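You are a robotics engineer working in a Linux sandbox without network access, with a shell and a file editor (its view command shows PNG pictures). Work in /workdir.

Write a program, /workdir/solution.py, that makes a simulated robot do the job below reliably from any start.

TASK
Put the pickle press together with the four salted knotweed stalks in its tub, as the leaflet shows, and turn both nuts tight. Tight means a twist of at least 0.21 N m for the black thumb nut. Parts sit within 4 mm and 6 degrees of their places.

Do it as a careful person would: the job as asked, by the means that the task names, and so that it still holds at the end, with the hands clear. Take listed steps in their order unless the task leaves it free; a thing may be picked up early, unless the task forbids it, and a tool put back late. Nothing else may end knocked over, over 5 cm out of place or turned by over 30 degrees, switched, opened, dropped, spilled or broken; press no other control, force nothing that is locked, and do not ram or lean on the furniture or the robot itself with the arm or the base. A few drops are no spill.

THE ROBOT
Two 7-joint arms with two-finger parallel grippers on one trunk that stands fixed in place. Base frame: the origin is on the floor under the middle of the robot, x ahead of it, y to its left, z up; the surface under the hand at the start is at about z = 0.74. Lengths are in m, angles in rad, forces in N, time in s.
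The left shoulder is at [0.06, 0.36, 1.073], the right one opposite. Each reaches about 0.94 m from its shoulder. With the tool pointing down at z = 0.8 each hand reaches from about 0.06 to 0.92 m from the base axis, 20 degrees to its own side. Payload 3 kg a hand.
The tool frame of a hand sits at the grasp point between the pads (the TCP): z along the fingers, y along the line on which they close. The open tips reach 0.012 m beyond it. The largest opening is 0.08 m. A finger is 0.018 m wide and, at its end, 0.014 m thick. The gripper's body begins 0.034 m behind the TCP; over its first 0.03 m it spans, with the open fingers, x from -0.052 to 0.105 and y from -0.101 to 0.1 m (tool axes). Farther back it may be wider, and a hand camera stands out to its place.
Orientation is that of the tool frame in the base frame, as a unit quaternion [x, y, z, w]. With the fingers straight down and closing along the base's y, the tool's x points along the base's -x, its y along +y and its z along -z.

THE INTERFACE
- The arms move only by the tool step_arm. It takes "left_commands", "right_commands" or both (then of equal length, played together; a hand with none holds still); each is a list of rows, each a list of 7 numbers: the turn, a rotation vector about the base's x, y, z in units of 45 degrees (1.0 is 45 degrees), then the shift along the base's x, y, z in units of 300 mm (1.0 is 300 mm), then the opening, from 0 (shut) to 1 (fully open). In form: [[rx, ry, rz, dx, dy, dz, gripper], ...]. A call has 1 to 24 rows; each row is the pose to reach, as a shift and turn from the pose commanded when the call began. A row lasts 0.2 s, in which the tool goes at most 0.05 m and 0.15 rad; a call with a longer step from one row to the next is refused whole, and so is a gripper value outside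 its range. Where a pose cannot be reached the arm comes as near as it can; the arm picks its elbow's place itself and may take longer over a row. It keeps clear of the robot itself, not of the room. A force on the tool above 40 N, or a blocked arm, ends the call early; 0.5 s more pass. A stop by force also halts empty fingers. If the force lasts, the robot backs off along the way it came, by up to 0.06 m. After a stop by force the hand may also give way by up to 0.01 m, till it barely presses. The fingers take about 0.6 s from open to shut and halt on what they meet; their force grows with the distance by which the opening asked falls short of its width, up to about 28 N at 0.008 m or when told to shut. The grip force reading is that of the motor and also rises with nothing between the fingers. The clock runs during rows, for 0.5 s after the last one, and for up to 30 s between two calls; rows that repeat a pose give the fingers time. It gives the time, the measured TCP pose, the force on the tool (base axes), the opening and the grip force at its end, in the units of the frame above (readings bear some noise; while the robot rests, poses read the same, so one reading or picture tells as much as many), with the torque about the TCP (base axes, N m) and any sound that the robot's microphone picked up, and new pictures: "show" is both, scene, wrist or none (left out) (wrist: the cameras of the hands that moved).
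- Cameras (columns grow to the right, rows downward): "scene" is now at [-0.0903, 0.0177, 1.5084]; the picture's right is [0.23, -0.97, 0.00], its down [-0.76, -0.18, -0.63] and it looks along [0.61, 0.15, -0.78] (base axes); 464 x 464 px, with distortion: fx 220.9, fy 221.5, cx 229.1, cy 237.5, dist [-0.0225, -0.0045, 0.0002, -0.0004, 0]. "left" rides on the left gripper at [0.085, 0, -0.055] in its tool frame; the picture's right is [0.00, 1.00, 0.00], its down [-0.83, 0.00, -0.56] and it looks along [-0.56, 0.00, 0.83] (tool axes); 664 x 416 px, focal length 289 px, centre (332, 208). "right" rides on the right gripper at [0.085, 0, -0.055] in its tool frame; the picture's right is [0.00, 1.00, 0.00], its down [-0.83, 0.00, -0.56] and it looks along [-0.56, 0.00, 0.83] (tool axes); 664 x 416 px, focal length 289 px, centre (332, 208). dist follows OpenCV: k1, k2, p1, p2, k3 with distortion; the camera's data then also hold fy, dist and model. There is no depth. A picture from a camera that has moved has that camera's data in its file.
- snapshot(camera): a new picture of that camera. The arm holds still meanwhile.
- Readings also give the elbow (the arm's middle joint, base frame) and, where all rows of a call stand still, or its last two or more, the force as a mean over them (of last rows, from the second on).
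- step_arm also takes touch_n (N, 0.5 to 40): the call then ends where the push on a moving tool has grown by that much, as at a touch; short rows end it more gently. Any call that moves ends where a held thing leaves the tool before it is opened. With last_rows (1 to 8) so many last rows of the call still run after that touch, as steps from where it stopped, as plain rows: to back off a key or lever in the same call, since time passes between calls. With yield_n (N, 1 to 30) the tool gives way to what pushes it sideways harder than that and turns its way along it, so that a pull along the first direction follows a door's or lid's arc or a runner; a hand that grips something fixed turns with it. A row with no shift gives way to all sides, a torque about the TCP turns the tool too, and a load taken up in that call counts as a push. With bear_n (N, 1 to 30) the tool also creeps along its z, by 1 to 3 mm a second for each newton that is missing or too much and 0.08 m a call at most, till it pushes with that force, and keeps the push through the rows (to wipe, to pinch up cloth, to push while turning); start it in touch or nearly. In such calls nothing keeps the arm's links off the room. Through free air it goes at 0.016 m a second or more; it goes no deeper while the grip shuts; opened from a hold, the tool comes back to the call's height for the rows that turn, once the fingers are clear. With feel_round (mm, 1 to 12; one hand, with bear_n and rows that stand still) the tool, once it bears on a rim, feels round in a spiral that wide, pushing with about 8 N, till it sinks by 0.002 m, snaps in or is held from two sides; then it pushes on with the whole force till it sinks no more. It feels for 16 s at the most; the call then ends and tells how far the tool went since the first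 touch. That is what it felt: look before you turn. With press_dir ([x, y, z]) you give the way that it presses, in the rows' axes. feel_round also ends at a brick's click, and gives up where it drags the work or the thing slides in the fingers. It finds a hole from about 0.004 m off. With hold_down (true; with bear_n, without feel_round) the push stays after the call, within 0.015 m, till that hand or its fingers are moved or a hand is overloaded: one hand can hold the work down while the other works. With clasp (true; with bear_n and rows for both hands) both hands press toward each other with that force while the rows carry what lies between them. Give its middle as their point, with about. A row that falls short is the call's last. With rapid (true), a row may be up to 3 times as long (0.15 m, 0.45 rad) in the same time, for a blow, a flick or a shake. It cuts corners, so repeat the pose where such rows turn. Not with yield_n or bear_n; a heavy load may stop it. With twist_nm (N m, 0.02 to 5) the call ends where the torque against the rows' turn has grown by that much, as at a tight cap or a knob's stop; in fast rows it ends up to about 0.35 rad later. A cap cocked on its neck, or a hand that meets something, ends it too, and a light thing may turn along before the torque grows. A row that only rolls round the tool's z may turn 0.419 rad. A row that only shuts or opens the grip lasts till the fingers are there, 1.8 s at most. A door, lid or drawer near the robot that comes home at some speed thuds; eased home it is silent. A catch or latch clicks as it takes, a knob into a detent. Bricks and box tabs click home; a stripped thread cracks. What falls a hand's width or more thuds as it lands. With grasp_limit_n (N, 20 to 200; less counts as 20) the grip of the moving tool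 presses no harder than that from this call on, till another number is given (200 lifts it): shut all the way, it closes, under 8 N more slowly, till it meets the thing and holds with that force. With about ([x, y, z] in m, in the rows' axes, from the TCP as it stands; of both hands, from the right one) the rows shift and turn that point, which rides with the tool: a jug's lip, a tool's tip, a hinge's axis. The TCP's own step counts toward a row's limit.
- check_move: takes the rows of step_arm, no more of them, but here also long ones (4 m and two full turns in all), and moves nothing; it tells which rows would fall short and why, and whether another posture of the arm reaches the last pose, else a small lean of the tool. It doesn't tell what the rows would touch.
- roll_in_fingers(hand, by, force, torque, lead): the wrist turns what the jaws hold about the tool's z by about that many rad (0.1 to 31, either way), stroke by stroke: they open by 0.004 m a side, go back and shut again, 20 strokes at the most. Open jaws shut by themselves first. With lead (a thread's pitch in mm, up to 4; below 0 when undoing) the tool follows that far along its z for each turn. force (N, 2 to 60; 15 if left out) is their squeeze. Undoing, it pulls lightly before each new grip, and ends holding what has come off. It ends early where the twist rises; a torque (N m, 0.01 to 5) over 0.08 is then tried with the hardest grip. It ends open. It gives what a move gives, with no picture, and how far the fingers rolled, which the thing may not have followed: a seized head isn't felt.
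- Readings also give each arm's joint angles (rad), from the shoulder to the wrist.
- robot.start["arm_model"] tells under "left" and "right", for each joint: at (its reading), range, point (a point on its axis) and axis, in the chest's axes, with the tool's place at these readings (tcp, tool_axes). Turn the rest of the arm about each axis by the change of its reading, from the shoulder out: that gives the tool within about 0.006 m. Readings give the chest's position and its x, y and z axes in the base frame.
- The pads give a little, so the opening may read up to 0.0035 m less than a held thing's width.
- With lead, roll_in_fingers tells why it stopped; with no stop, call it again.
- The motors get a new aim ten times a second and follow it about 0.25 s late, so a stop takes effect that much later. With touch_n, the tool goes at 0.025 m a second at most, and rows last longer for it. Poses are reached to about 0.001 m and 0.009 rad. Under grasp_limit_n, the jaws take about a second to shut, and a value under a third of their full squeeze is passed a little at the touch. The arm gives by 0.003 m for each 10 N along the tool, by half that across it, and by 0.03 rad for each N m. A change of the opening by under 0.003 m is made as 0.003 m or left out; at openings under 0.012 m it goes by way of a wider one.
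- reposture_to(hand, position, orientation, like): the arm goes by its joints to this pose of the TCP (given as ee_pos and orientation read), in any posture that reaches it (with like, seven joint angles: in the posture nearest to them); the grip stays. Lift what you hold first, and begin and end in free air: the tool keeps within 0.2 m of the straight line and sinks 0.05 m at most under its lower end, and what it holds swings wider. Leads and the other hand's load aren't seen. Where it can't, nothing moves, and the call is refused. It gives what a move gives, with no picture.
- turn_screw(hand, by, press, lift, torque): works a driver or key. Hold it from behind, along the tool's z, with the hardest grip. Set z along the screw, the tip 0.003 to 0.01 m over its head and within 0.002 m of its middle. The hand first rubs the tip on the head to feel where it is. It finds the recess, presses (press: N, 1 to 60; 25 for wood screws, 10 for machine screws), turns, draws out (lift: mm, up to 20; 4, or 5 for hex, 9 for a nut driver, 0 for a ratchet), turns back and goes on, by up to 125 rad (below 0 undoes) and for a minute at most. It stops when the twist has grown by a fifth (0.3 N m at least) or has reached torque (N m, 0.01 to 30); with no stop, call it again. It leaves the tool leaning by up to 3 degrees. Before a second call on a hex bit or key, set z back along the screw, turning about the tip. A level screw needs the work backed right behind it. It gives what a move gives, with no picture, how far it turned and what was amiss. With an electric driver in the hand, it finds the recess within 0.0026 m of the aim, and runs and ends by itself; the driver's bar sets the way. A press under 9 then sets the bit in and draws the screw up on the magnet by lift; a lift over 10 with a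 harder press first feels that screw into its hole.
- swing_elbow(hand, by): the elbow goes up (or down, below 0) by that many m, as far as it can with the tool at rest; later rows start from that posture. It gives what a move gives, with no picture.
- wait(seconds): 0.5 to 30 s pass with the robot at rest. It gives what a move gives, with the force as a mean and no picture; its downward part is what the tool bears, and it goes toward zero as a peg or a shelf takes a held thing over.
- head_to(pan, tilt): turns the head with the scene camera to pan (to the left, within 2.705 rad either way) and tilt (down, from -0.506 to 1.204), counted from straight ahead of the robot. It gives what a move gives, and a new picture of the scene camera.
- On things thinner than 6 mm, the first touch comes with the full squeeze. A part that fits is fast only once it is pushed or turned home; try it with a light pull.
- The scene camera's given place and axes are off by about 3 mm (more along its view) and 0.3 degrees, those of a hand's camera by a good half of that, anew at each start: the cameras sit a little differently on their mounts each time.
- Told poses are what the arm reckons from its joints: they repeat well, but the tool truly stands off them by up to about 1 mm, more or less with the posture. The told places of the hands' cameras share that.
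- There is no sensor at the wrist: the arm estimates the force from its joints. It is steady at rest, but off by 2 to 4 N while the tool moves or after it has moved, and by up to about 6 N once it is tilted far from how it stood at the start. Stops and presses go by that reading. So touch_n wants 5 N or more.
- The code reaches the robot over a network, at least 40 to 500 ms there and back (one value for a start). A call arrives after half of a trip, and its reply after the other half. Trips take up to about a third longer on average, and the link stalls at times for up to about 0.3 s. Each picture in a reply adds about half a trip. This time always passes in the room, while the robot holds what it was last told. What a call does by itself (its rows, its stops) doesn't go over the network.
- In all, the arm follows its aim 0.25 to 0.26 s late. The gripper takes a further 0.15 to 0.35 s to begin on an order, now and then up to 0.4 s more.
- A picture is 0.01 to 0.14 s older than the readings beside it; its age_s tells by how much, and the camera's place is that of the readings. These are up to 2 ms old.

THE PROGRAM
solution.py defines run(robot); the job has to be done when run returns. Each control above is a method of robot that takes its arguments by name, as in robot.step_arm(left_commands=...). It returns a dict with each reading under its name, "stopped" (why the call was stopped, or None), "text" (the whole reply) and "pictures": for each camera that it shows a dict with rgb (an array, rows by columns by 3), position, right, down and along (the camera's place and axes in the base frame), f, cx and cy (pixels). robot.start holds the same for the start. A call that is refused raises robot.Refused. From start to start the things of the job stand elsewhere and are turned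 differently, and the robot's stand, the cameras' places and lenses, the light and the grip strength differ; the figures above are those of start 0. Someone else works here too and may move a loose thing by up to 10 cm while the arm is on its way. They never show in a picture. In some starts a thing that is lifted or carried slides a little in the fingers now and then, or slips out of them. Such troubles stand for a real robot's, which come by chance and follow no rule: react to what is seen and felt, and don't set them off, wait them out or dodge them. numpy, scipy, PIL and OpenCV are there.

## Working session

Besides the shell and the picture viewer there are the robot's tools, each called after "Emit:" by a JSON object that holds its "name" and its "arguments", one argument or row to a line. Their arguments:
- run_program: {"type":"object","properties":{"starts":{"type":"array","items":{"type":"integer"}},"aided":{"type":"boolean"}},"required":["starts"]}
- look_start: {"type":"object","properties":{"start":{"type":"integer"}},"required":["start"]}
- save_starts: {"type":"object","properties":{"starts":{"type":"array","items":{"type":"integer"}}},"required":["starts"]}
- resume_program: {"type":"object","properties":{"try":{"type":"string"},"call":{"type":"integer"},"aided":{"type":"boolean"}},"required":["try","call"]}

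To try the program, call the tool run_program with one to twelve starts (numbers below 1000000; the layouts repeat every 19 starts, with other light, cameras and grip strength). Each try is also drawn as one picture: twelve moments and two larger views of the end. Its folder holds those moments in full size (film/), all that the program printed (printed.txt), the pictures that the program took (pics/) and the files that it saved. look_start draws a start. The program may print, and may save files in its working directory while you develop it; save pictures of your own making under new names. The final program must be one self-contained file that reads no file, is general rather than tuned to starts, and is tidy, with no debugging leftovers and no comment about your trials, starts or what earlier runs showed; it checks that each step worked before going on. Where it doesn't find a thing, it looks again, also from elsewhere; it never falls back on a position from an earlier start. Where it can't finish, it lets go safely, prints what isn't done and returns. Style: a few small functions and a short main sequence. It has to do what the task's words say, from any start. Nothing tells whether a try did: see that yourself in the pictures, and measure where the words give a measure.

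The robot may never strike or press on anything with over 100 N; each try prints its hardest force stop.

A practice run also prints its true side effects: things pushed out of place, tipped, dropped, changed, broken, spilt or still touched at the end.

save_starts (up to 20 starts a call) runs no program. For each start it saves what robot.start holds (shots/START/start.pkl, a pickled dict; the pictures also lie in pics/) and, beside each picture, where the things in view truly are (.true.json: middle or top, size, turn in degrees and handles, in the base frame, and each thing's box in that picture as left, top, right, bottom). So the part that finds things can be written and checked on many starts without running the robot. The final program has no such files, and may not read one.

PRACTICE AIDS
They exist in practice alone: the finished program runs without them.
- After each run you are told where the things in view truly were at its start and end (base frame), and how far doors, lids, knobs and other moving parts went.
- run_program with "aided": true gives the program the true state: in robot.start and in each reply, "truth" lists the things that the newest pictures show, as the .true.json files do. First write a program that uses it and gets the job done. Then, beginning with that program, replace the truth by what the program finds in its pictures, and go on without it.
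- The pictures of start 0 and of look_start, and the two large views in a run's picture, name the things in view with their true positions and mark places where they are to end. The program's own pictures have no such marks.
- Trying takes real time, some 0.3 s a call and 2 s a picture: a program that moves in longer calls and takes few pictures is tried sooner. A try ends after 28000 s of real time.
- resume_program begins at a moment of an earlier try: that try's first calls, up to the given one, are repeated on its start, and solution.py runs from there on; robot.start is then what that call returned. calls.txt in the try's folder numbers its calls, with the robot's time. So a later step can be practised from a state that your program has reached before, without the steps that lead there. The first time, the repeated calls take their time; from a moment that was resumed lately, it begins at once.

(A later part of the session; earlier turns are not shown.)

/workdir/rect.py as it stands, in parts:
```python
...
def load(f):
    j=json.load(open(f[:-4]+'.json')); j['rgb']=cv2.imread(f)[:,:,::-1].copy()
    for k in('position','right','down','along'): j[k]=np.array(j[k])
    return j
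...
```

```bash
cd /workdir && cat dev_ba.py && cat mont.py rect.py tab.py && cat solution.py | tail -40
```

```text
exec(open('src/a_geom.py').read())
import json,glob,sys,pickle
def line(a,b,n):
    a,b=np.array(a,float)*MM,np.array(b,float)*MM
    t=(np.arange(n)+.5)/n; t=0.04+0.92*t
    return np.hstack([a+t[:,None]*(b-a),np.tile(unit(b-a),(n,1))])
def rectangle(xs,ys,z,n=(16,16)):
    return np.vstack([line((xs[0],y,z),(xs[1],y,z),n[0]) for y in ys]+[line((x,ys[0],z),(x,ys[1],z),n[1]) for x in xs])
def ring(r,z,x=0,n=24,lobe=0):
    a=np.arange(n)*2*np.pi/n
    def f(a): q=r+lobe*np.cos(6*a); return np.stack([x+q*np.cos(a),q*np.sin(a),0*a+z],1)*MM
    return np.hstack([f(a),unit(f(a+1e-3)-f(a-1e-3))])
def posts(xs,ys,zs,n=3): return np.vstack([line((x,y,zs[0]),(x,y,zs[1]),n) for x in xs for y in ys])
def build(k,d):
    if k=='base':
        S=[box(both(d['L']),both(d['W']),(0,d['H']))]; E=[rectangle(both(d['L']),both(d['W']),d['H'],(30,20)),rectangle(both(d['L']),both(d['W']),0,(30,20))]; C=[]
        for s in(-1,1):
            S+=[box((s*d['fi'],s*d['fo']),both(d['go']),(d['H'],d['fh'])),cylinder(d['r'],(d['H'],d['top']),s*d['rx'])]
            E+=[line((s*d['fi'],-50,d['fh']),(s*d['fi'],50,d['fh']),16),line((s*d['fo'],-55,d['fh']),(s*d['fo'],55,d['fh']),16),ring(d['rt'],d['top'],s*d['rx'],12)]
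            C+=[(s*d['rx'],d['r'],25,112,20)]
            for t in(-1,1):
                S+=[box((s*30,s*d['fi']),(t*d['gi'],t*d['go']),(d['H'],d['fh']))]
                E+=[line((s*32,t*d['gi'],d['fh']),(s*60,t*d['gi'],d['fh']),6),line((s*32,t*d['go'],d['fh']),(s*65,t*d['go'],d['fh']),6)]
        return S,np.vstack(E),C
    if k=='tub':
        return [],np.vstack([rectangle(both(d['L']),both(d['W']),d['H']),rectangle(both(d['l']),both(d['w']),d['h']),rectangle(both(d['Lb']),both(d['Wb']),0)]),[]
    if k=='grid':
        S=[box(both(d['L']),both(d['W']),(0,d['f'])),box(both(d['c']),both(d['cw']),(0,d['H']))]
        E=[rectangle(both(d['L']),both(d['W']),d['h']),rectangle(both(d['c']),both(d['cw']),d['H'],(1,14))]
        for s in(-1,1):
            S+=[box((s*d['a0'],s*d['a1']),both(d['W']),(0,d['h'])),box((s*d['b0'],s*d['L']),both(d['W']),(0,d['h'])),box(both(d['L']),(s*d['w'],s*d['W']),(0,d['h']))]
            E+=[line((s*d[a],-38,d['h']),(s*d[a],38,d['h']),12) for a in('a0','a1','b0')]
            E+=[line((s*a,t*d['w'],d['h']),(s*b,t*d['w'],d['h']),3) for a,b in((4,21),(29,46)) for t in(-1,1)]
            E+=[rectangle((s*d[a]-d['s'],s*d[a]+d['s']),both(d['sl']),d['f'],(1,9)) for a in('p0','p1')]
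        return S,np.vstack(E),[]
    if k=='plate':
        return [box(both(d['L']),both(d['W']),(0,d['h'])),box(both(d['l']),both(d['w']),(0,d['H']))],np.vstack([rectangle(both(d['L']),both(d['W']),d['h']),rectangle(both(d['L']),both(d['W']),0),rectangle(both(d['l']),both(d['w']),d['H'],(10,4))]),[]
    if k=='bar':
        return [box(both(d['L']),both(d['W']),(0,d['H']))],np.vstack([rectangle(both(d['L']),both(d['W']),z,(30,6)) for z in(0,d['H'])]+[ring(d['r'],d['H'],s*d['x']) for s in(-1,1)]),[]
    if k in('sleeve','stalk'):
        return [cylinder(d['R'],both(d['H']))],np.vstack([ring(r,z) for r in(d['R'],d['r']) for z in both(d['H'])]),[(0,d['R'],-d['H']+2,d['H']-2,14)]
    if k=='nut':
        return [cylinder(d['R']-1.2,(d['h'],d['H'])),cylinder(d['hub'],(0,d['h']))],np.vstack([ring(d['R'],z,0,48,d['lobe']) for z in(d['h'],d['Hk'])]+[ring(d['r'],d['H']),ring(d['b'],d['H']),ring(d['hub'],0)]),[]
    if k=='leaflet':
        T=turn([np.pi/2-d['lean']*DEG,0,0])
        E=np.vstack([rectangle(both(d['W']),(0,d['L']),0,(40,30)),rectangle((d['x0'],d['x1']),(d['y0'],d['y1']),0)])
        return [],np.hstack([apply(T,E[:,:3]),E[:,3:]@T[:3,:3].T]),[]
    if k in('board','fboard'):
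        return [box(both(d['L']),both(d['W']),(0,d['H']))],np.vstack([rectangle(both(d['L']),both(d['W']),z,(30,30)) for z in(0,d['H'])]),[]
D=dict(base=dict(L=107.5,W=65,H=20,fi=62.5,fo=67.5,gi=52.5,go=57.5,fh=26,r=4,rx=83.5,top=116,rt=3.4),
 tub=dict(L=60,W=50,H=45,l=57.5,w=47.5,h=2.5,Lb=60,Wb=50),
 grid=dict(L=55.5,W=44.5,f=4,c=3,cw=44,H=19,h=12,a0=22,a1=28,b0=49,w=41.5,s=2,sl=30,p0=12.7,p1=38),
 plate=dict(L=55.5,W=45,h=8,l=30,w=11.5,H=36),bar=dict(L=100,W=16,H=16,r=4.7,x=83.5),
 sleeve=dict(R=10.4,r=4.6,H=30.7),stalk=dict(R=8.5,r=3.5,H=37),nut=dict(R=15.7,lobe=0.9,h=7,H=17,Hk=15.5,hub=8.3,r=4.2,b=8.3),
 leaflet=dict(lean=34,W=210,L=322,x0=44,x1=158,y0=12,y1=81),board=dict(L=150,W=125,H=9),fboard=dict(L=65,W=125,H=9))
def P(x,y,z,yaw): return shift(x,y,z)@turn([0,0,yaw*DEG])
LY=turn([0,np.pi/2,0])
parts=[['base',P(.461,-.004,.74,-5)],['tub',P(.489,.353,.749,-88)],['grid',P(.359,.35,.749,-88)],['plate',P(.346,.179,.749,163)],['bar',P(.465,-.259,.749,-5)],
['sleeve',P(.456,-.171,.7797,0)],['sleeve',P(.511,-.113,.7504,100)@LY],['nut',P(.405,-.18,.749,0)],['nut',P(.291,-.043,.74,-18+30)],
['stalk',P(.442,.202,.7575,-88)@LY],['stalk',P(.47,.203,.7575,-88)@LY],['stalk',P(.6,.258,.7485,93)@LY],['leaflet',P(.721,-.014,.74,-86)@shift(0,-.0965,0)],['board',P(.427,.277,.74,-88)],['fboard',P(.435,-.21,.74,-90)]]
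sa=np.arctan2(85,125)
MOUNT=np.eye(4); MOUNT[:3,3]=.085,0,-.055; al=np.array([-np.sin(sa),0,np.cos(sa)]); MOUNT[:3,:3]=np.array([Y,np.cross(al,Y),al]).T
def fingers(w):
    o=[]
    for s in(-1,1):
        a=w/2/MM
        o+=[box(both(10),(s*(a-1),s*(a+16)),(-8,13)),box(both(11),(s*(a+6),s*(a+23)),(-18,-6)),box(both(12),(s*(a+8),s*(a+28)),(-40,-16))]
    return o
class V:
    def __init__(s,f):
        j=json.load(open(f[:-4]+'.json')); s.name=f; s.rgb=cv2.imread(f)[:,:,::-1].astype(np.float32); s.img=cv2.GaussianBlur(s.rgb,(0,0),0.7)
        s.T0=np.eye(4); s.T0[:3,:3]=Rotation.from_matrix(np.array([j['right'],j['down'],j['along']]).T).as_matrix(); s.T0[:3,3]=j['position']; s.f=j['f']; s.c=np.array([j['cx'],j['cy']]); s.hand='left' if 'left' in f else 'right'
        s.e=np.zeros(6)
    def T(s,cal): e=cal[s.hand]+s.e; return s.T0@shift(*e[:3])@turn(e[3:])
    def proj(s,T,Xw): q=apply(inv(T),Xw); return s.c+s.f*q[:,:2]/q[:,2:],q[:,2]
def samples(k,d,T,eye):
    S,E,C=build(k,d); e=apply(inv(T),eye); o=[E]
    for x,r,z0,z1,n in C:
        v=e[:2]/MM-[x,0]; a=np.arctan2(v[1],v[0]); b=np.arccos(min(1,r/np.linalg.norm(v)))
        for q in(a-b,a+b): o.append(line((x+r*np.cos(q),r*np.sin(q),z0),(x+r*np.cos(q),r*np.sin(q),z1),n))
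    E=np.vstack(o); return apply(T,E[:,:3]),E[:,3:]@T[:3,:3].T
def search(v,u,n,R):
    s=np.arange(-R-1,R+1.01,.5); t=np.array([-n[:,1],n[:,0]]).T
    prof=0
    for a in(-2,-1,0,1,2):
        q=(u[:,None]+s[None,:,None]*n[:,None]+a*t[:,None]).astype(np.float32); prof=prof+cv2.remap(v.img,q[...,0],q[...,1],cv2.INTER_LINEAR,borderMode=cv2.BORDER_REPLICATE)/5
    dd=prof[:,2:]-prof[:,:-2]; m=dd.mean(2,keepdims=True); g=np.sqrt(m[...,0]**2+3*((dd-m)**2).sum(2)); s=s[1:-1]
    pk=(g[:,1:-1]>=g[:,:-2])&(g[:,1:-1]>g[:,2:]); sc=pk*np.sqrt(g[:,1:-1])*np.exp(-.5*(s[1:-1]/(R*.7))**2); i=sc.argmax(1)+1; r=np.arange(len(u))
    a,b,c=g[r,i-1],g[r,i],g[r,i+1]; off=s[i]+.25*(a-c)/np.minimum(a-2*b+c,-1e-6)
    return off,b*(sc.max(1)>0)/(prof.mean((1,2))+20)
if __name__=='__main__':
    files=[f for f in sorted(glob.glob('runs/002_start0/pics/0*[ht].png')) if '000_' not in f]+[f for f in sorted(glob.glob('runs/003_start0/pics/0*[ht].png')) if 32<=int(f.split('/')[-1][:3])<=72]
    views=[V(f) for f in files]; cal={'left':np.zeros(6),'right':np.zeros(6)}
    names=[(k,a) for k in D for a in D[k]]; D0={k:dict(D[k]) for k in D}; nd=len(names); npar=nd+6*len(parts)+12+6*len(views)
    tot=np.zeros(npar)
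    for it,R in enumerate([8,8,6,6,5,4,4,3,3,3,2,2,2,2]):
        H=np.zeros((npar,npar)); b=np.zeros(npar); allS=[s.at(T) for k,T in parts for s in build(k,D[k])[0]]; st={}
        for vi,v in enumerate(views):
            Tc=v.T(cal); eye=Tc[:3,3]; occ=allS+[s.at(v.T0@inv(MOUNT)) for s in fingers(.08)]; v.draw=[]
            for pi,(k,T) in enumerate(parts):
                Xw,Tn=samples(k,D[k],T,eye); u,z=v.proj(Tc,Xw); ok=(z>.03)&(z<.45)&(u>4).all(1)&(u<[660,412]).all(1)
                if ok.sum()<5: continue
                for s in occ: ok&=~s.hides(eye,Xw)
                t=v.proj(Tc,Xw+Tn*1e-4)[0]-u; ok&=np.linalg.norm(t,axis=1)>.3*1e-4*v.f/z
                if ok.sum()<5: continue
                t=unit(t[ok]); n=np.array([t[:,1],-t[:,0]]).T; u=u[ok]; Xo=Xw[ok]
                off,g=search(v,u,n,R); w=(g>.015)*np.minimum(g/.05,1)/(1+(off/(R*.25))**2)
                A=np.stack([((v.proj(Tc,Xo+e*1e-5)[0]-u)*n).sum(1)/1e-5 for e in np.eye(3)],1)
                J=np.zeros((len(u),npar))
                J[:,nd+6*pi:nd+6*pi+6]=np.hstack([A,np.cross(Xo-T[:3,3],A)])
                Jc=-np.hstack([A@Tc[:3,:3],np.cross(Xo-eye,A)@Tc[:3,:3]]); o=nd+6*len(parts); h=6*(v.hand=='right'); J[:,o+h:o+h+6]=Jc; J[:,o+12+6*vi:o+18+6*vi]=Jc
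                for j,(kk,a) in enumerate(names):
                    if kk==k: d=dict(D[k]); d[a]+=.01; J[:,j]=((samples(k,d,T,eye)[0][ok]-Xo)*A).sum(1)/.01
                H+=J.T@(J*w[:,None]); b+=J.T@(w*off); st.setdefault(k,[]).extend(np.abs(off[g>.015])); v.draw.append((u,n,off,g))
        sig=np.concatenate([[(.02 if it<3 else 1.0)*(3 if k=='leaflet' else 1) for k,a in names]]+[[.002,.002,.0003 if k!='leaflet' else .002,.002,.002,.03] if k not in('stalk','sleeve') else [.002,.002,.0005,.03,.03,.03] for k,T in parts]+[[.002]*3+[.003]*3]*2+[[.0003]*3+[.0006]*3]*len(views))/1.5
        dx=np.linalg.solve(H+np.diag(1/sig**2),b-tot/sig**2); tot+=dx
        for j,(k,a) in enumerate(names): D[k][a]+=dx[j]
        for pi,p in enumerate(parts): e=dx[nd+6*pi:nd+6*pi+6]; p[1]=moved(p[1],e[:3],e[3:])
        o=nd+6*len(parts); cal['left']+=dx[o:o+6]; cal['right']+=dx[o+6:o+12]
        for vi,v in enumerate(views): v.e+=dx[o+12+6*vi:o+18+6*vi]
    print({k:round(float(np.median(x)),2) for k,x in st.items()})
    for k in D: print(k,{a:round(float(x),1) for a,x in D[k].items()})
    for k,T in parts: print(k,T[:3,3].round(4),np.degrees(np.arctan2(T[1,0],T[0,0])).round(2),T[:3,2].round(3))
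    print({h:(c*1000).round(2) for h,c in cal.items()}); print('view rms',(np.sqrt(np.mean([v.e**2 for v in views],0))*1000).round(2))
    pickle.dump((D,parts,cal),open('ba.pkl','wb'))
    for v in views:
        im=cv2.resize(np.clip(v.rgb[:,:,::-1]*1.3,0,255).astype(np.uint8),None,fx=2,fy=2,interpolation=cv2.INTER_CUBIC)
        for u,n,off,g in v.draw:
            for p,o,q in zip(u,off,g): cv2.circle(im,tuple(((p+.5)*2-.5).round().astype(int)),1,(0,255,0) if q>.015 and abs(o)<.8 else (0,0,255),-1)
        cv2.imwrite('v/ba_'+v.name.split('/')[1][:3]+'_'+v.name.split('/')[-1],im)
import sys,cv2,numpy as np
# mont.py out scale cols flip files...
out,sc,cols,flip=sys.argv[1],float(sys.argv[2]),int(sys.argv[3]),int(sys.argv[4])
ims=[]
for f in sys.argv[5:]:
    im=cv2.imread(f)
    if flip: im=im[::-1,::-1]
    im=cv2.resize(im,None,fx=sc,fy=sc,interpolation=cv2.INTER_CUBIC if sc>1 else cv2.INTER_AREA)
    cv2.putText(im,f.split('/')[-1][:-4],(3,14),0,0.5,(0,255,255),1); ims.append(im)
H=max(i.shape[0] for i in ims); W=max(i.shape[1] for i in ims)
ims=[cv2.copyMakeBorder(i,0,H-i.shape[0],0,W-i.shape[1],0) for i in ims]
while len(ims)%cols: ims.append(np.zeros_like(ims[0]))
cv2.imwrite(out,np.vstack([np.hstack(ims[r:r+cols]) for r in range(0,len(ims),cols)]))
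import json,cv2,numpy as np
def load(f):
    j=json.load(open(f[:-4]+'.json')); j['rgb']=cv2.imread(f)[:,:,::-1].copy()
    for k in('position','right','down','along'): j[k]=np.array(j[k])
    return j
def proj(p,X):
    d=X-p['position']; z=d@p['along']
    return np.stack([p['cx']+p['f']*(d@p['right'])/z,p['cy']+p['f']*(d@p['down'])/z],-1)
def rect(p,O,U,V,ur,vr,s=6,step=10,gain=1.4):
    u=np.arange(ur[0]*s,ur[1]*s)/s; v=np.arange(vr[1]*s,vr[0]*s,-1)/s
    X=np.array(O)+u[None,:,None]*np.array(U)/1000+v[:,None,None]*np.array(V)/1000
    q=proj(p,X).astype(np.float32)
    im=cv2.remap(p['rgb'],q[...,0],q[...,1],cv2.INTER_CUBIC)[:,:,::-1]
    im=np.clip(im*gain,0,255).astype(np.uint8); o=im.copy()
    for a in range(int(np.ceil(ur[0]/step))*step,int(ur[1]),step):
        x=int((a-ur[0])*s); cv2.line(o,(x,0),(x,o.shape[0]),(0,255,255),1)
    for a in range(int(np.ceil(vr[0]/step))*step,int(vr[1]),step):
        y=int((vr[1]-a)*s); cv2.line(o,(0,y),(o.shape[1],y),(0,255,255),1)
    im=cv2.addWeighted(im,.7,o,.3,0)
    for a in range(int(np.ceil(ur[0]/step))*step,int(ur[1]),step): cv2.putText(im,str(a),(int((a-ur[0])*s)+1,10),0,.35,(0,0,255),1)
    for a in range(int(np.ceil(vr[0]/step))*step,int(vr[1]),step): cv2.putText(im,str(a),(0,int((vr[1]-a)*s)-1),0,.35,(0,0,255),1)
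    return im
def stack(l,cols):
    H=max(i.shape[0] for i in l); W=max(i.shape[1] for i in l)
    l=[cv2.copyMakeBorder(i,0,H-i.shape[0]+3,0,W-i.shape[1]+3,0) for i in l]
    while len(l)%cols: l.append(np.zeros_like(l[0]))
    return np.vstack([np.hstack(l[r:r+cols]) for r in range(0,len(l),cols)])
import json,sys
T={}
for i in range(19):
    th=json.load(open(f'shots/{i}/pics/000_scene.true.json'))['things']
    for t in th: T.setdefault(t['name'],[]).append((i,t))
for n,l in T.items():
    print(n)
    for i,t in l: print('  ',i,t['centre'],t['size'] if n in('pickle tub','press base') else '',t['yaw'],t['tilt'],t['foot_top_z'],{k:v for k,v in t.items() if k not in('name','centre','size','yaw','tilt','foot_top_z','box')} or '')
    def __init__(s,robot):
        s.r=robot; s.last=robot.start; s.g={h:min(1,robot.start[h+'_gripper_width']/0.08) for h in('left','right')}; s.n=0
    def pose(s,h): return np.array(s.last[h+'_ee_pos']),Rot.from_quat(s.last[h+'_orientation']).as_matrix()
    def move(s,h,p=None,R=None,g=None,v=0.045,w=0.14,hold=0,**k):
        p0,R0=s.pose(h)
        p=p0 if p is None else np.array(p,float); R=R0 if R is None else R
        if g is not None: s.g[h]=g
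        d=p-p0; rv=Rot.from_matrix(R@R0.T).as_rotvec()
        n=max(1,int(np.ceil(max(np.linalg.norm(d)/v,np.linalg.norm(rv)/w))))
        i=0
        while i<n:
            m=min(24-hold,n-i)
            rows=[list(rv*(j+1)/n/(np.pi/4))+list(d*(j+1)/n/0.3)+[s.g[h]] for j in range(m)]
            i+=m
            if i>=n: rows+=[rows[-1]]*hold
            s.last=s.r.step_arm(**{h+'_commands':[[float(x) for x in r] for r in rows]},**k)
            if s.last['stopped']: print('STOP',s.last['stopped']); break
        p1,R1=s.pose(h); e=np.linalg.norm(p1-p)
        if e>0.003: print('short',h,p.round(3),p1.round(3),s.last['text'][-300:])
        return s.last
    def cam_to(s,h,c,yaw,tilt):
        R=down(yaw,tilt-np.radians(34.2)); s.move(h,np.array(c)-R@CAM_P,R)
    def snap(s,h,name=None):
        r=s.r.snapshot(camera=h); p=r['pictures'][h]
        s.n+=1
        pickle.dump({'pic':p,'truth':r.get('truth'),'rd':{k:v for k,v in r.items() if k!='pictures'}},open(f'snap_{s.n:03d}_{name or h}.pkl','wb'))
        return r
def run(robot):
    b=Rob(robot); rad=np.radians
    def both(L,Rr):
        rows={}; n=1; D={}
        for h,(c,yaw,tilt) in(('left',L),('right',Rr)):
            R=down(rad(yaw),rad(tilt-34.2)); p=np.array(c)-R@CAM_P; p0,R0=b.pose(h); D[h]=(Rot.from_matrix(R@R0.T).as_rotvec(),p-p0)
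            n=max(n,int(np.ceil(max(np.linalg.norm(D[h][0])/.14,np.linalg.norm(D[h][1])/.045))))
        for h,(rv,d) in D.items(): rows[h+'_commands']=[[float(x) for x in list(rv*min(1,(j+1)/n)/(np.pi/4))+list(d*min(1,(j+1)/n)/.3)+[1]] for j in range(n+1)]
        b.last=robot.step_arm(show='wrist',**rows)
        if b.last['stopped']: print(b.last['stopped'])
    both(([.52,.28,1.11],0,15),([.52,-.22,1.11],0,15))
    both(([.36,.28,1.06],0,5),([.36,-.22,1.06],0,5))
    both(([.40,.40,1.06],-45,22),([.40,-.34,1.06],45,22))
```

```bash
cd /workdir && python3 mont.py v/s0.png 0.75 3 1 runs/007_start0/pics/00[123]_left.png runs/007_start0/pics/00[123]_right.png && python3 mont.py v/s1.png 0.75 3 1 runs/007_start8/pics/00[123]_left.png runs/007_start8/pics/00[123]_right.png; ls -la --time-style=full-iso runs/007_start*/pics/003_left.png; cat shots/0/pics/000_scene.true.json | head -60; cat runs/007_start0/pics/001_left.json
```

```text
-rw-r--r-- 1 agent agent 442067 1970-01-01 00:00:00.000000000 +0000 runs/007_start0/pics/003_left.png
-rw-r--r-- 1 agent agent 452231 1970-01-01 00:00:00.000000000 +0000 runs/007_start1/pics/003_left.png
-rw-r--r-- 1 agent agent 393531 1970-01-01 00:00:00.000000000 +0000 runs/007_start10/pics/003_left.png
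-rw-r--r-- 1 agent agent 402724 1970-01-01 00:00:00.000000000 +0000 runs/007_start11/pics/003_left.png
-rw-r--r-- 1 agent agent 409723 1970-01-01 00:00:00.000000000 +0000 runs/007_start2/pics/003_left.png
-rw-r--r-- 1 agent agent 391603 1970-01-01 00:00:00.000000000 +0000 runs/007_start3/pics/003_left.png
-rw-r--r-- 1 agent agent 427799 1970-01-01 00:00:00.000000000 +0000 runs/007_start4/pics/003_left.png
-rw-r--r-- 1 agent agent 323901 1970-01-01 00:00:00.000000000 +0000 runs/007_start5/pics/003_left.png
-rw-r--r-- 1 agent agent 381130 1970-01-01 00:00:00.000000000 +0000 runs/007_start6/pics/003_left.png
-rw-r--r-- 1 agent agent 404113 1970-01-01 00:00:00.000000000 +0000 runs/007_start7/pics/003_left.png
-rw-r--r-- 1 agent agent 353182 1970-01-01 00:00:00.000000000 +0000 runs/007_start8/pics/003_left.png
-rw-r--r-- 1 agent agent 391854 1970-01-01 00:00:00.000000000 +0000 runs/007_start9/pics/003_left.png
{"time_s": 0.0, "things": [{"name": "press base", "centre": [0.461, -0.004, 0.798], "size": [0.215, 0.13, 0.116], "yaw": -5.0, "tilt": 0, "foot_top_z": [0.74, 0.856], "box": [243, 221, 284, 280]}, {"name": "pickle tub", "centre": [0.489, 0.353, 0.771], "size": [0.12, 0.1, 0.045], "yaw": -88.0, "tilt": 0, "foot_top_z": [0.749, 0.794], "box": [168, 216, 202, 243]}, {"name": "drain grid", "centre": [0.359, 0.35, 0.758], "size": [0.111, 0.089, 0.019], "yaw": -88.0, "tilt": 0, "foot_top_z": [0.749, 0.768], "box": [159, 245, 192, 268]}, {"name": "pressing plate", "centre": [0.346, 0.179, 0.767], "size": [0.111, 0.09, 0.036], "yaw": 163.0, "tilt": 0, "foot_top_z": [0.749, 0.785], "box": [197, 252, 232, 283]}, {"name": "salted knotweed stalk", "centre": [0.442, 0.202, 0.757], "size": [0.074, 0.017, 0.017], "yaw": -88.0, "tilt": 5, "foot_top_z": [0.748, 0.767], "box": [207, 243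, 225, 249]}, {"name": "salted knotweed stalk", "centre": [0.47, 0.203, 0.757], "size": [0.074, 0.017, 0.017], "yaw": -88.0, "tilt": 5, "foot_top_z": [0.748, 0.767], "box": [209, 238, 226, 245]}, {"name": "salted knotweed stalk", "centre": [0.537, 0.135, 0.757], "size": [0.074, 0.017, 0.017], "yaw": -147.0, "tilt": 8, "foot_top_z": [0.748, 0.767], "box": [232, 226, 241, 239]}, {"name": "salted knotweed stalk", "centre": [0.6, 0.258, 0.748], "size": [0.074, 0.017, 0.017], "yaw": 93.0, "tilt": 0, "foot_top_z": [0.74, 0.757], "box": [205, 216, 222, 222]}, {"name": "press bar", "centre": [0.465, -0.259, 0.757], "size": [0.2, 0.032, 0.016], "yaw": -5.0, "tilt": 0, "foot_top_z": [0.749, 0.765], "box": [321, 242, 333, 287]}, {"name": "bamboo sleeve", "centre": [0.511, -0.113, 0.75], "size": [0.021, 0.021, 0.062], "yaw": 10.0, "tilt": 90, "foot_top_z": [0.736, 0.763], "box": [284, 246, 300, 251]}, {"name": "bamboo sleeve", "centre": [0.456, -0.171, 0.78], "size": [0.021, 0.021, 0.062], "yaw": -70.0, "tilt": 0, "foot_top_z": [0.749, 0.81], "box": [302, 251, 312, 264]}, {"name": "black thumb nut", "centre": [0.405, -0.18, 0.757], "size": [0.033, 0.029, 0.017], "yaw": 90.0, "tilt": 0, "foot_top_z": [0.749, 0.766], "box": [303, 268, 312, 276]}, {"name": "black thumb nut", "centre": [0.291, -0.043, 0.748], "size": [0.033, 0.029, 0.017], "yaw": -18.0, "tilt": 0, "foot_top_z": [0.74, 0.757], "box": [264, 287, 273, 296]}, {"name": "pickle press leaflet", "centre": [0.721, -0.014, 0.873], "size": [0.42, 0.193, 0.265], "yaw": -86.0, "tilt": 0, "foot_top_z": [0.74, 1.005], "box": [228, 153, 333, 232]}, {"name": "pickling board", "centre": [0.427, 0.277, 0.749], "size": [0.3, 0.25, 0.018], "yaw": -88.0, "tilt": 0, "foot_top_z": [0.74, 0.757], "box": [154, 221, 236, 280]}, {"name": "fittings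 board", "centre": [0.435, -0.21, 0.753], "size": [0.13, 0.25, 0.026], "yaw": -90.0, "tilt": 0, "foot_top_z": [0.74, 0.766], "box": [297, 241, 333, 302]}]}{"position": [0.5198, 0.2804, 1.1097], "right": [0.0034, 1.0, -0.0006], "down": [0.9655, -0.0032, 0.2604], "along": [0.2604, -0.0015, -0.9655], "f": 289.2, "cx": 332.0, "cy": 208.0, "age_s": 0.023}
```

View /workdir/v/s0.png

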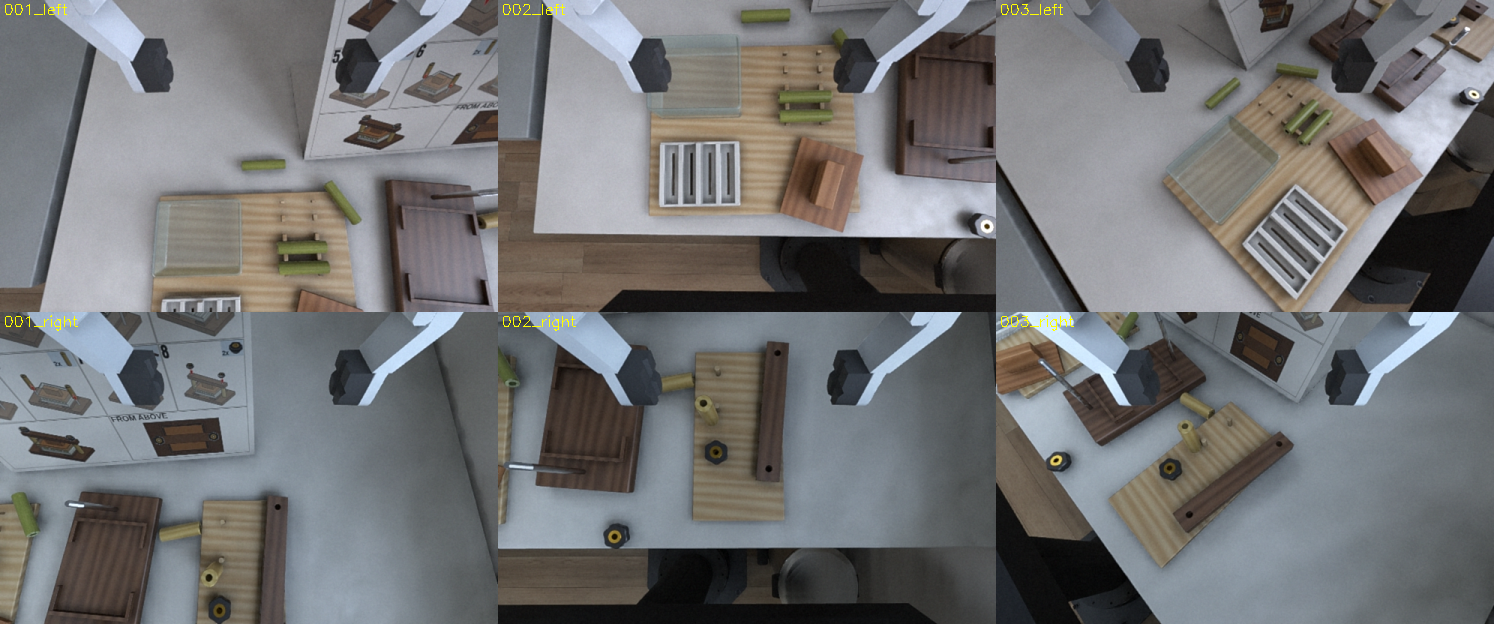

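View /workdir/v/s1.png

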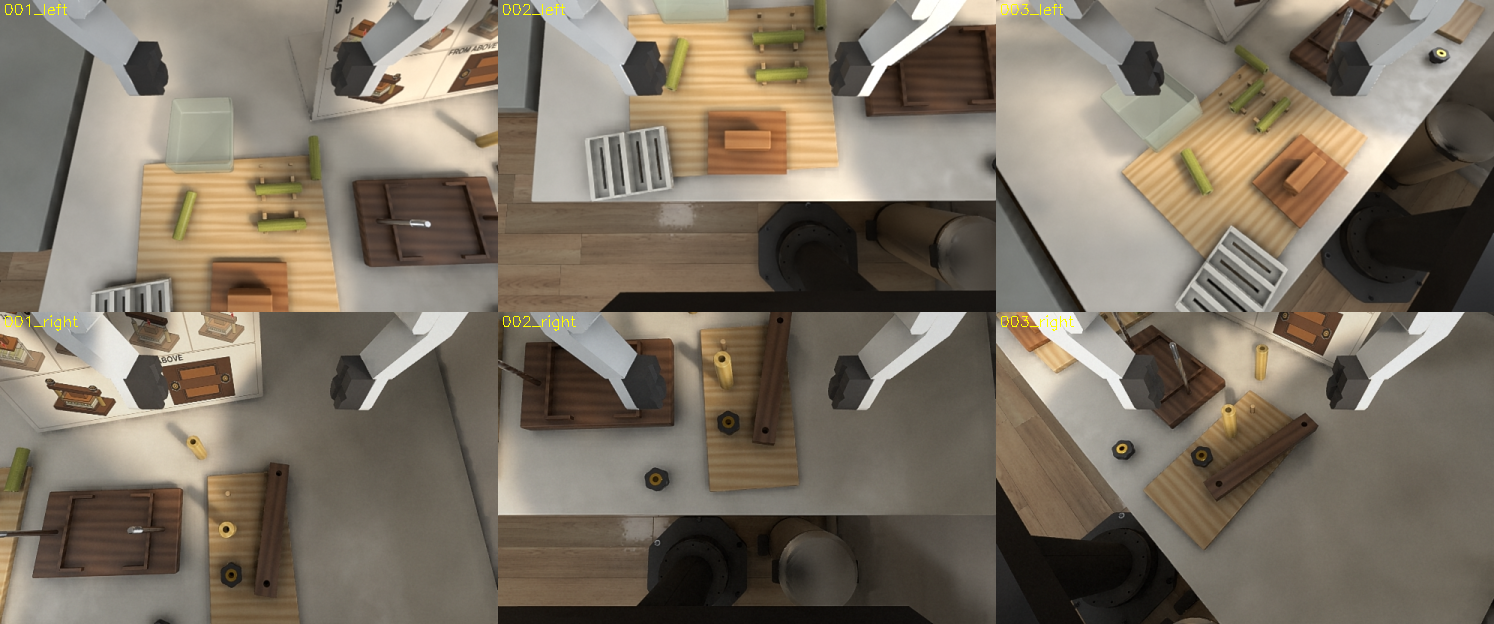

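```bash
cd /workdir && python3 mont.py v/s0.png 0.6 4 1 runs/007_start{0..11}/pics/002_left.png && python3 mont.py v/s1.png 0.6 4 1 runs/007_start{0..11}/pics/002_right.png; python3 - <<'E'
import json
for i in range(19):
    print(i,[t['name'] for t in json.load(open(f'/workdir/shots/{i}/pics/000_scene.true.json'))['things'] if t['name'] not in('press base','pickle tub','drain grid','pressing plate','salted knotweed stalk','press bar','bamboo sleeve','black thumb nut','pickle press leaflet','pickling board','fittings board')],len(json.load(open(f'/workdir/shots/{i}/pics/000_scene.true.json'))['things']))
E
```

```text
0 [] 16
1 [] 16
2 [] 16
3 [] 16
4 [] 16
5 [] 16
6 [] 16
7 [] 16
8 [] 16
9 [] 16
10 [] 16
11 [] 16
12 [] 16
13 [] 16
14 [] 16
15 [] 16
16 [] 16
17 [] 16
18 [] 16
```

View /workdir/v/s0.png

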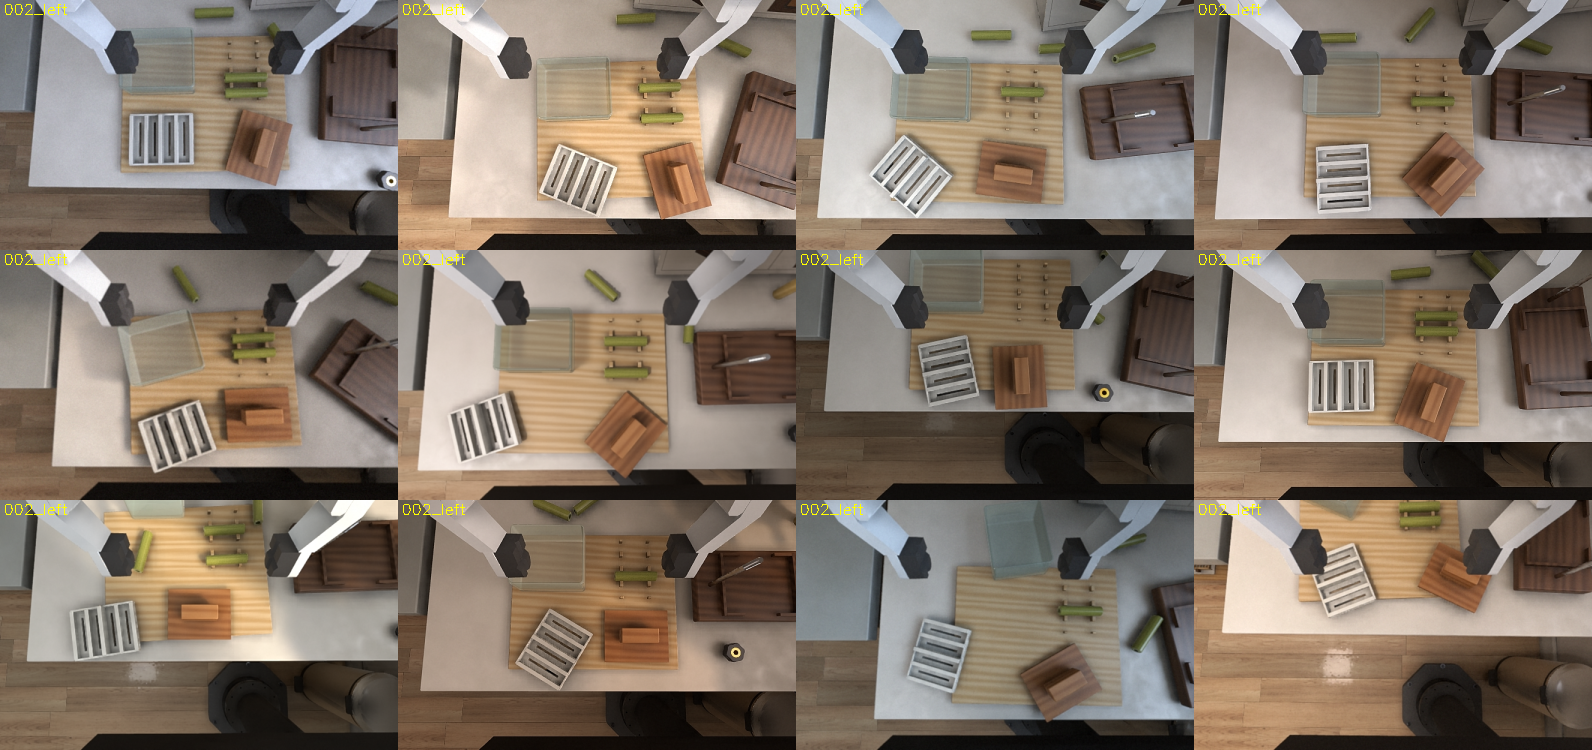

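View /workdir/v/s1.png

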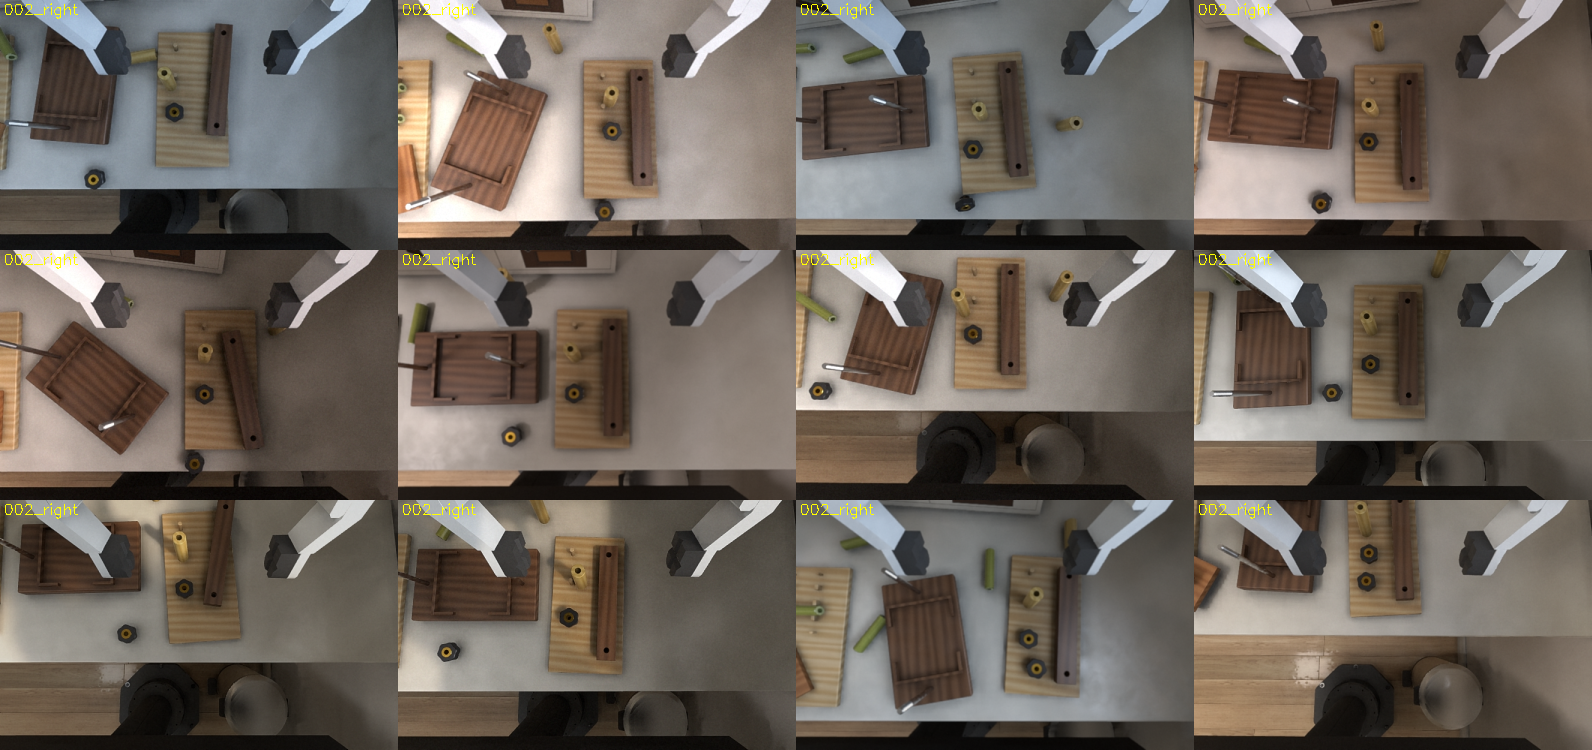

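```bash
cd /workdir && python3 - <<'E'
import pickle,numpy as np
s=pickle.load(open('shots/0/start.pkl','rb'))
print([k for k in s])
m=s['arm_model']
for h in m:
    print(h)
    for k,v in m[h].items():
        if isinstance(v,list) and isinstance(v[0],dict):
            for j in v: print('  ',j)
        else: print('  ',k,v)
for i in range(19):
    s=pickle.load(open(f'shots/{i}/start.pkl','rb')); print(i,s['left_ee_pos'],s['right_ee_pos'],s['left_orientation'],s['right_orientation'],s['left_joint angles'],s['chest position'])
E
grep -h -i "check_move\|reposture" runs/00*/calls.txt | head; grep -h "fall short" runs/00*/printed.txt | head -5
```

```text
['stopped', 'text', 't', 'left_ee_pos', 'left_orientation', 'left_wrist_force', 'left_wrist_torque', 'left_gripper_width', 'left_gripper_force', 'left_joint angles', 'left_elbow', 'right_ee_pos', 'right_orientation', 'right_wrist_force', 'right_wrist_torque', 'right_gripper_width', 'right_gripper_force', 'right_joint angles', 'right_elbow', 'chest position', 'chest axes', 'head pan, tilt', 'pictures', 'arm_model']
left
   at [0.10437, -0.33249, 0.12881, 2.41815, 0.048, 1.05331, 0.20176]
   range [[-2.86234, 2.86234], [-1.72788, 1.72788], [-2.86234, 2.86234], [0.10472, 3.03687], [-2.86234, 2.86234], [-0.57596, 3.12414], [-3.64774, 2.07694]]
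   point [[0.06, 0.36, 0.0], [0.06, 0.36, 0.0], [-0.0426, 0.3708, 0.2987], [0.0332, 0.3521, 0.3254], [0.3993, 0.2729, 0.2072], [0.3993, 0.2729, 0.2072], [0.4856, 0.2553, 0.1003]]
   axis [[0.0, 0.0, -1.0], [0.1043, 0.9946, 0.0], [0.3246, -0.034, -0.9452], [0.2242, 0.9736, 0.0419], [-0.8516, 0.1748, 0.4943], [0.2012, 0.9796, 0.0002], [-0.0005, -0.0001, 1.0]]
   slides [False, False, False, False, False, False, False]
   tcp [0.4856, 0.2553, 0.0003]
   tool_axes [[-1.0, 0.0008, -0.0005], [0.0008, 1.0, 0.0001], [0.0005, 0.0001, -1.0]]
right
   at [0.19897, 0.07295, 0.0843, 2.04396, -0.00716, 1.02294, 0.28763]
   range [[-2.86234, 2.86234], [-1.72788, 1.72788], [-2.86234, 2.86234], [0.10472, 3.03687], [-2.86234, 2.86234], [-0.57596, 3.12414], [-3.64774, 2.07694]]
   point [[0.06, -0.36, 0.0], [0.06, -0.36, 0.0], [0.0826, -0.3555, 0.3152], [0.1616, -0.3324, 0.3092], [0.5176, -0.228, 0.1803], [0.5176, -0.228, 0.1803], [0.6022, -0.2031, 0.0735]]
   axis [[0.0, 0.0, 1.0], [-0.1977, 0.9803, 0.0], [0.0714, 0.0144, 0.9973], [-0.2793, 0.9602, 0.0061], [0.8198, 0.2418, -0.5191], [-0.2829, 0.9591, 0.0], [0.002, 0.0006, -1.0]]
   slides [False, False, False, False, False, False, False]
   tcp [0.6024, -0.203, -0.0265]
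   tool_axes [[-1.0, 0.0009, -0.002], [0.0009, 1.0, 0.0006], [0.002, 0.0006, -1.0]]
0 [0.4855, 0.2554, 1.0734] [0.6024, -0.2029, 1.0465] [0.0, 1.0, 0.0, 0.0] [0.0, 1.0, 0.0, 0.001] [0.105, -0.332, 0.129, 2.419, 0.049, 1.054, 0.202] [0.0, -0.0003, 1.073]
1 [0.515, 0.213, 0.9962] [0.6234, -0.267, 1.0693] [-0.001, 1.0, 0.0, 0.0] [-0.001, 1.0, -0.001, -0.001] [0.23, -0.108, 0.08, 2.403, 0.012, 0.846, 0.305] [0.0001, -0.0001, 1.0729]
2 [0.6412, 0.2308, 0.9932] [0.586, -0.207, 1.0053] [0.0, 1.0, 0.0, 0.0] [0.0, 1.0, 0.001, 0.0] [0.14, 0.223, 0.084, 1.988, -0.023, 0.932, 0.234] [0.0, -0.0, 1.0731]
3 [0.4888, 0.211, 1.0639] [0.5458, -0.2497, 1.0439] [0.0, 1.0, 0.0, 0.0] [0.0, 1.0, 0.0, 0.0] [0.188, -0.274, 0.14, 2.388, 0.044, 1.026, 0.3] [0.0, 0.0, 1.0731]
4 [0.621, 0.2321, 1.0749] [0.432, -0.313, 1.0435] [0.0, 1.0, 0.0, 0.0] [-0.001, 1.0, 0.0, 0.0] [0.136, 0.08, 0.091, 1.958, -0.009, 1.103, 0.23] [0.0001, -0.0, 1.073]
5 [0.5713, 0.2965, 1.0038] [0.576, -0.2024, 1.0921] [-0.001, 1.0, 0.0, 0.0] [-0.001, 1.0, 0.0, 0.0] [0.086, -0.014, 0.038, 2.271, 0.0, 0.885, 0.124] [-0.0002, 0.0001, 1.0732]
6 [0.6303, 0.2112, 1.0595] [0.6377, -0.2484, 1.0543] [-0.001, 1.0, 0.0, 0.0] [0.0, 1.0, 0.0, 0.001] [0.178, 0.134, 0.08, 1.927, -0.012, 1.08, 0.265] [0.0, -0.0001, 1.073]
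7 [0.5444, 0.1773, 0.9911] [0.5832, -0.242, 1.0097] [-0.002, 1.0, 0.0, 0.0] [0.0, 1.0, 0.0, 0.0] [0.265, 0.012, 0.094, 2.276, -0.002, 0.855, 0.365] [0.0, 0.0001, 1.073]
8 [0.5717, 0.3171, 1.0566] [0.5428, -0.2289, 0.9839] [-0.001, 1.0, 0.0, 0.0] [-0.001, 1.0, 0.0, 0.0] [0.028, -0.086, 0.054, 2.208, 0.005, 1.018, 0.08] [0.0002, -0.0001, 1.0729]
9 [0.5834, 0.2847, 0.992] [0.5525, -0.1426, 1.0724] [0.0, 1.0, 0.0, 0.0] [0.0, 1.0, 0.0, 0.0] [0.093, 0.04, 0.051, 2.238, -0.002, 0.866, 0.145] [0.0, -0.0001, 1.0729]
10 [0.4089, 0.0376, 1.079] [0.4972, -0.383, 0.9996] [0.0, 1.0, 0.0, 0.0] [0.001, 1.0, 0.0, -0.001] [0.614, -0.223, 0.126, 2.297, 0.031, 1.066, 0.723] [-0.0001, -0.0, 1.0728]
11 [0.5221, 0.2448, 1.0754] [0.5851, -0.2484, 0.9978] [0.0, 1.0, 0.0, 0.0] [0.001, 1.0, 0.0, -0.001] [0.138, -0.215, 0.101, 2.299, 0.024, 1.058, 0.223] [-0.0002, -0.0001, 1.073]
12 [0.5832, 0.1747, 1.0384] [0.4837, -0.2676, 1.0851] [-0.001, 1.0, 0.0, -0.001] [-0.001, 1.0, 0.0, 0.0] [0.222, 0.056, 0.12, 2.087, -0.007, 1.0, 0.347] [-0.0001, -0.0, 1.0729]
13 [0.6199, 0.2215, 1.031] [0.6171, -0.2589, 1.0082] [0.0, 1.0, 0.0, 0.0] [0.0, 1.0, 0.0, 0.0] [0.171, 0.126, 0.075, 2.018, -0.012, 0.998, 0.25] [0.0001, -0.0001, 1.0731]
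14 [0.6226, 0.1874, 1.0284] [0.6157, -0.2867, 0.9941] [0.0, 1.0, 0.0, 0.0] [0.0, 1.0, 0.0, 0.0] [0.199, 0.162, 0.103, 1.976, -0.019, 1.005, 0.311] [-0.0001, -0.0, 1.0731]
15 [0.547, 0.1197, 1.0273] [0.5258, -0.3491, 1.0189] [0.0, 1.0, 0.0, 0.0] [0.0, 1.0, 0.0, 0.001] [0.368, 0.033, 0.091, 2.147, -0.003, 0.963, 0.463] [0.0002, -0.0001, 1.0729]
16 [0.6741, 0.1424, 1.0861] [0.4648, -0.279, 1.0613] [-0.001, 1.0, -0.001, 0.001] [-0.001, 1.0, 0.0, 0.0] [0.236, 0.311, 0.12, 1.616, -0.038, 1.215, 0.365] [-0.0001, 0.0001, 1.0729]
17 [0.629, 0.1992, 1.0874] [0.5061, -0.2254, 1.0408] [0.0, 1.0, 0.0, 0.0] [0.0, 1.0, 0.0, 0.0] [0.194, 0.119, 0.086, 1.874, -0.012, 1.148, 0.284] [-0.0001, -0.0001, 1.073]
18 [0.5487, 0.3047, 1.0459] [0.6256, -0.1792, 1.0608] [-0.002, 1.0, -0.001, 0.0] [0.0, 1.0, 0.0, 0.0] [0.051, -0.136, 0.061, 2.295, 0.012, 0.984, 0.108] [-0.0, -0.0, 1.0729]
64 99.6 s check_move
{'stopped': None, 'text': "left hand would fall short: row 1, 2 (row 1: the arm would meet the robot's body; short by 0.09 m and 0.0 rad; no clear posture reaches the last pose from here)", 'left hand would fall short': "row 1, 2 (row 1: the arm would meet the robot's body; short by 0.09 m and 0.0 rad; no clear posture reaches the last pose from here)", 'truth': [{'name': 'press base', 'centre': [0.461, -0.004, 0.798], 'size': [0.215, 0.13, 0.116], 'yaw': -5.0, 'tilt': 0, 'foot_top_z': [0.74, 0.856]}, {'name': 'pickle tub', 'centre': [0.489, 0.353, 0.771], 'size': [0.12, 0.1, 0.045], 'yaw': -88.0, 'tilt': 0, 'foot_top_z': [0.749, 0.794]}, {'name': 'drain grid', 'centre': [0.359, 0.35, 0.758], 'size': [0.111, 0.089, 0.019], 'yaw': -88.0, 'tilt': 0, 'foot_top_z': [0.749, 0.768]}, {'name': 'pressing plate', 'centre': [0.346, 0.179, 0.767], 'size': [0.111, 0.09, 0.036], 'yaw': 163.0, 'tilt': 0, 'foot_top_z':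 [0.749, 0.785]}, {'name': 'salted knotweed stalk', 'centre': [0.442, 0.202, 0.757], 'size': [0.074, 0.017, 0.017], 'yaw': -88.0, 'tilt': 5, 'foot_top_z': [0.748, 0.767]}, {'name': 'salted knotweed stalk', 'centre': [0.47, 0.203, 0.757], 'size': [0.074, 0.017, 0.017], 'yaw': -88.0, 'tilt': 5, 'foot_top_z': [0.748, 0.767]}, {'name': 'salted knotweed stalk', 'centre': [0.537, 0.135, 0.757], 'size': [0.074, 0.017, 0.017], 'yaw': -147.0, 'tilt': 8, 'foot_top_z': [0.748, 0.767]}, {'name': 'salted knotweed stalk', 'centre': [0.6, 0.258, 0.748], 'size': [0.074, 0.017, 0.017], 'yaw': 93.0, 'tilt': 0, 'foot_top_z': [0.74, 0.757]}, {'name': 'press bar', 'centre': [0.465, -0.259, 0.757], 'size': [0.2, 0.032, 0.016], 'yaw': -5.0, 'tilt': 0, 'foot_top_z': [0.749, 0.765]}, {'name': 'bamboo sleeve', 'centre': [0.511, -0.113, 0.75], 'size': [0.021, 0.021, 0.062], 'yaw': 10.0, 'tilt': 90, 'foot_top_z': [0.736, 0.763]}, {'name': 'bamboo sleeve', 'centre': [0.456, -0.171, 0.78], 'size': [0.021, 0.021, 0.062], 'yaw': -70.0, 'tilt': 0, 'foot_top_z': [0.749, 0.81]}, {'name': 'black thumb nut', 'centre': [0.405, -0.18, 0.757], 'size': [0.033, 0.029, 0.017], 'yaw': 90.0, 'tilt': 0, 'foot_top_z': [0.749, 0.766]}, {'name': 'black thumb nut', 'centre': [0.291, -0.043, 0.748], 'size': [0.033, 0.029, 0.017], 'yaw': -18.0, 'tilt': 0, 'foot_top_z': [0.74, 0.757]}, {'name': 'pickling board', 'centre': [0.427, 0.277, 0.749], 'size': [0.3, 0.25, 0.018], 'yaw': -88.0, 'tilt': 0, 'foot_top_z': [0.74, 0.757]}, {'name': 'fittings board', 'centre': [0.435, -0.21, 0.753], 'size': [0.13, 0.25, 0.026], 'yaw': -90.0, 'tilt': 0, 'foot_top_z': [0.74, 0.766]}, {'name': 'pickle press leaflet', 'centre': [0.721, -0.014, 0.873], 'size': [0.42, 0.193, 0.265], 'yaw': -86.0, 'tilt': 0, 'foot_top_z': [0.74, 1.005]}], 'pictures':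 {}}
```

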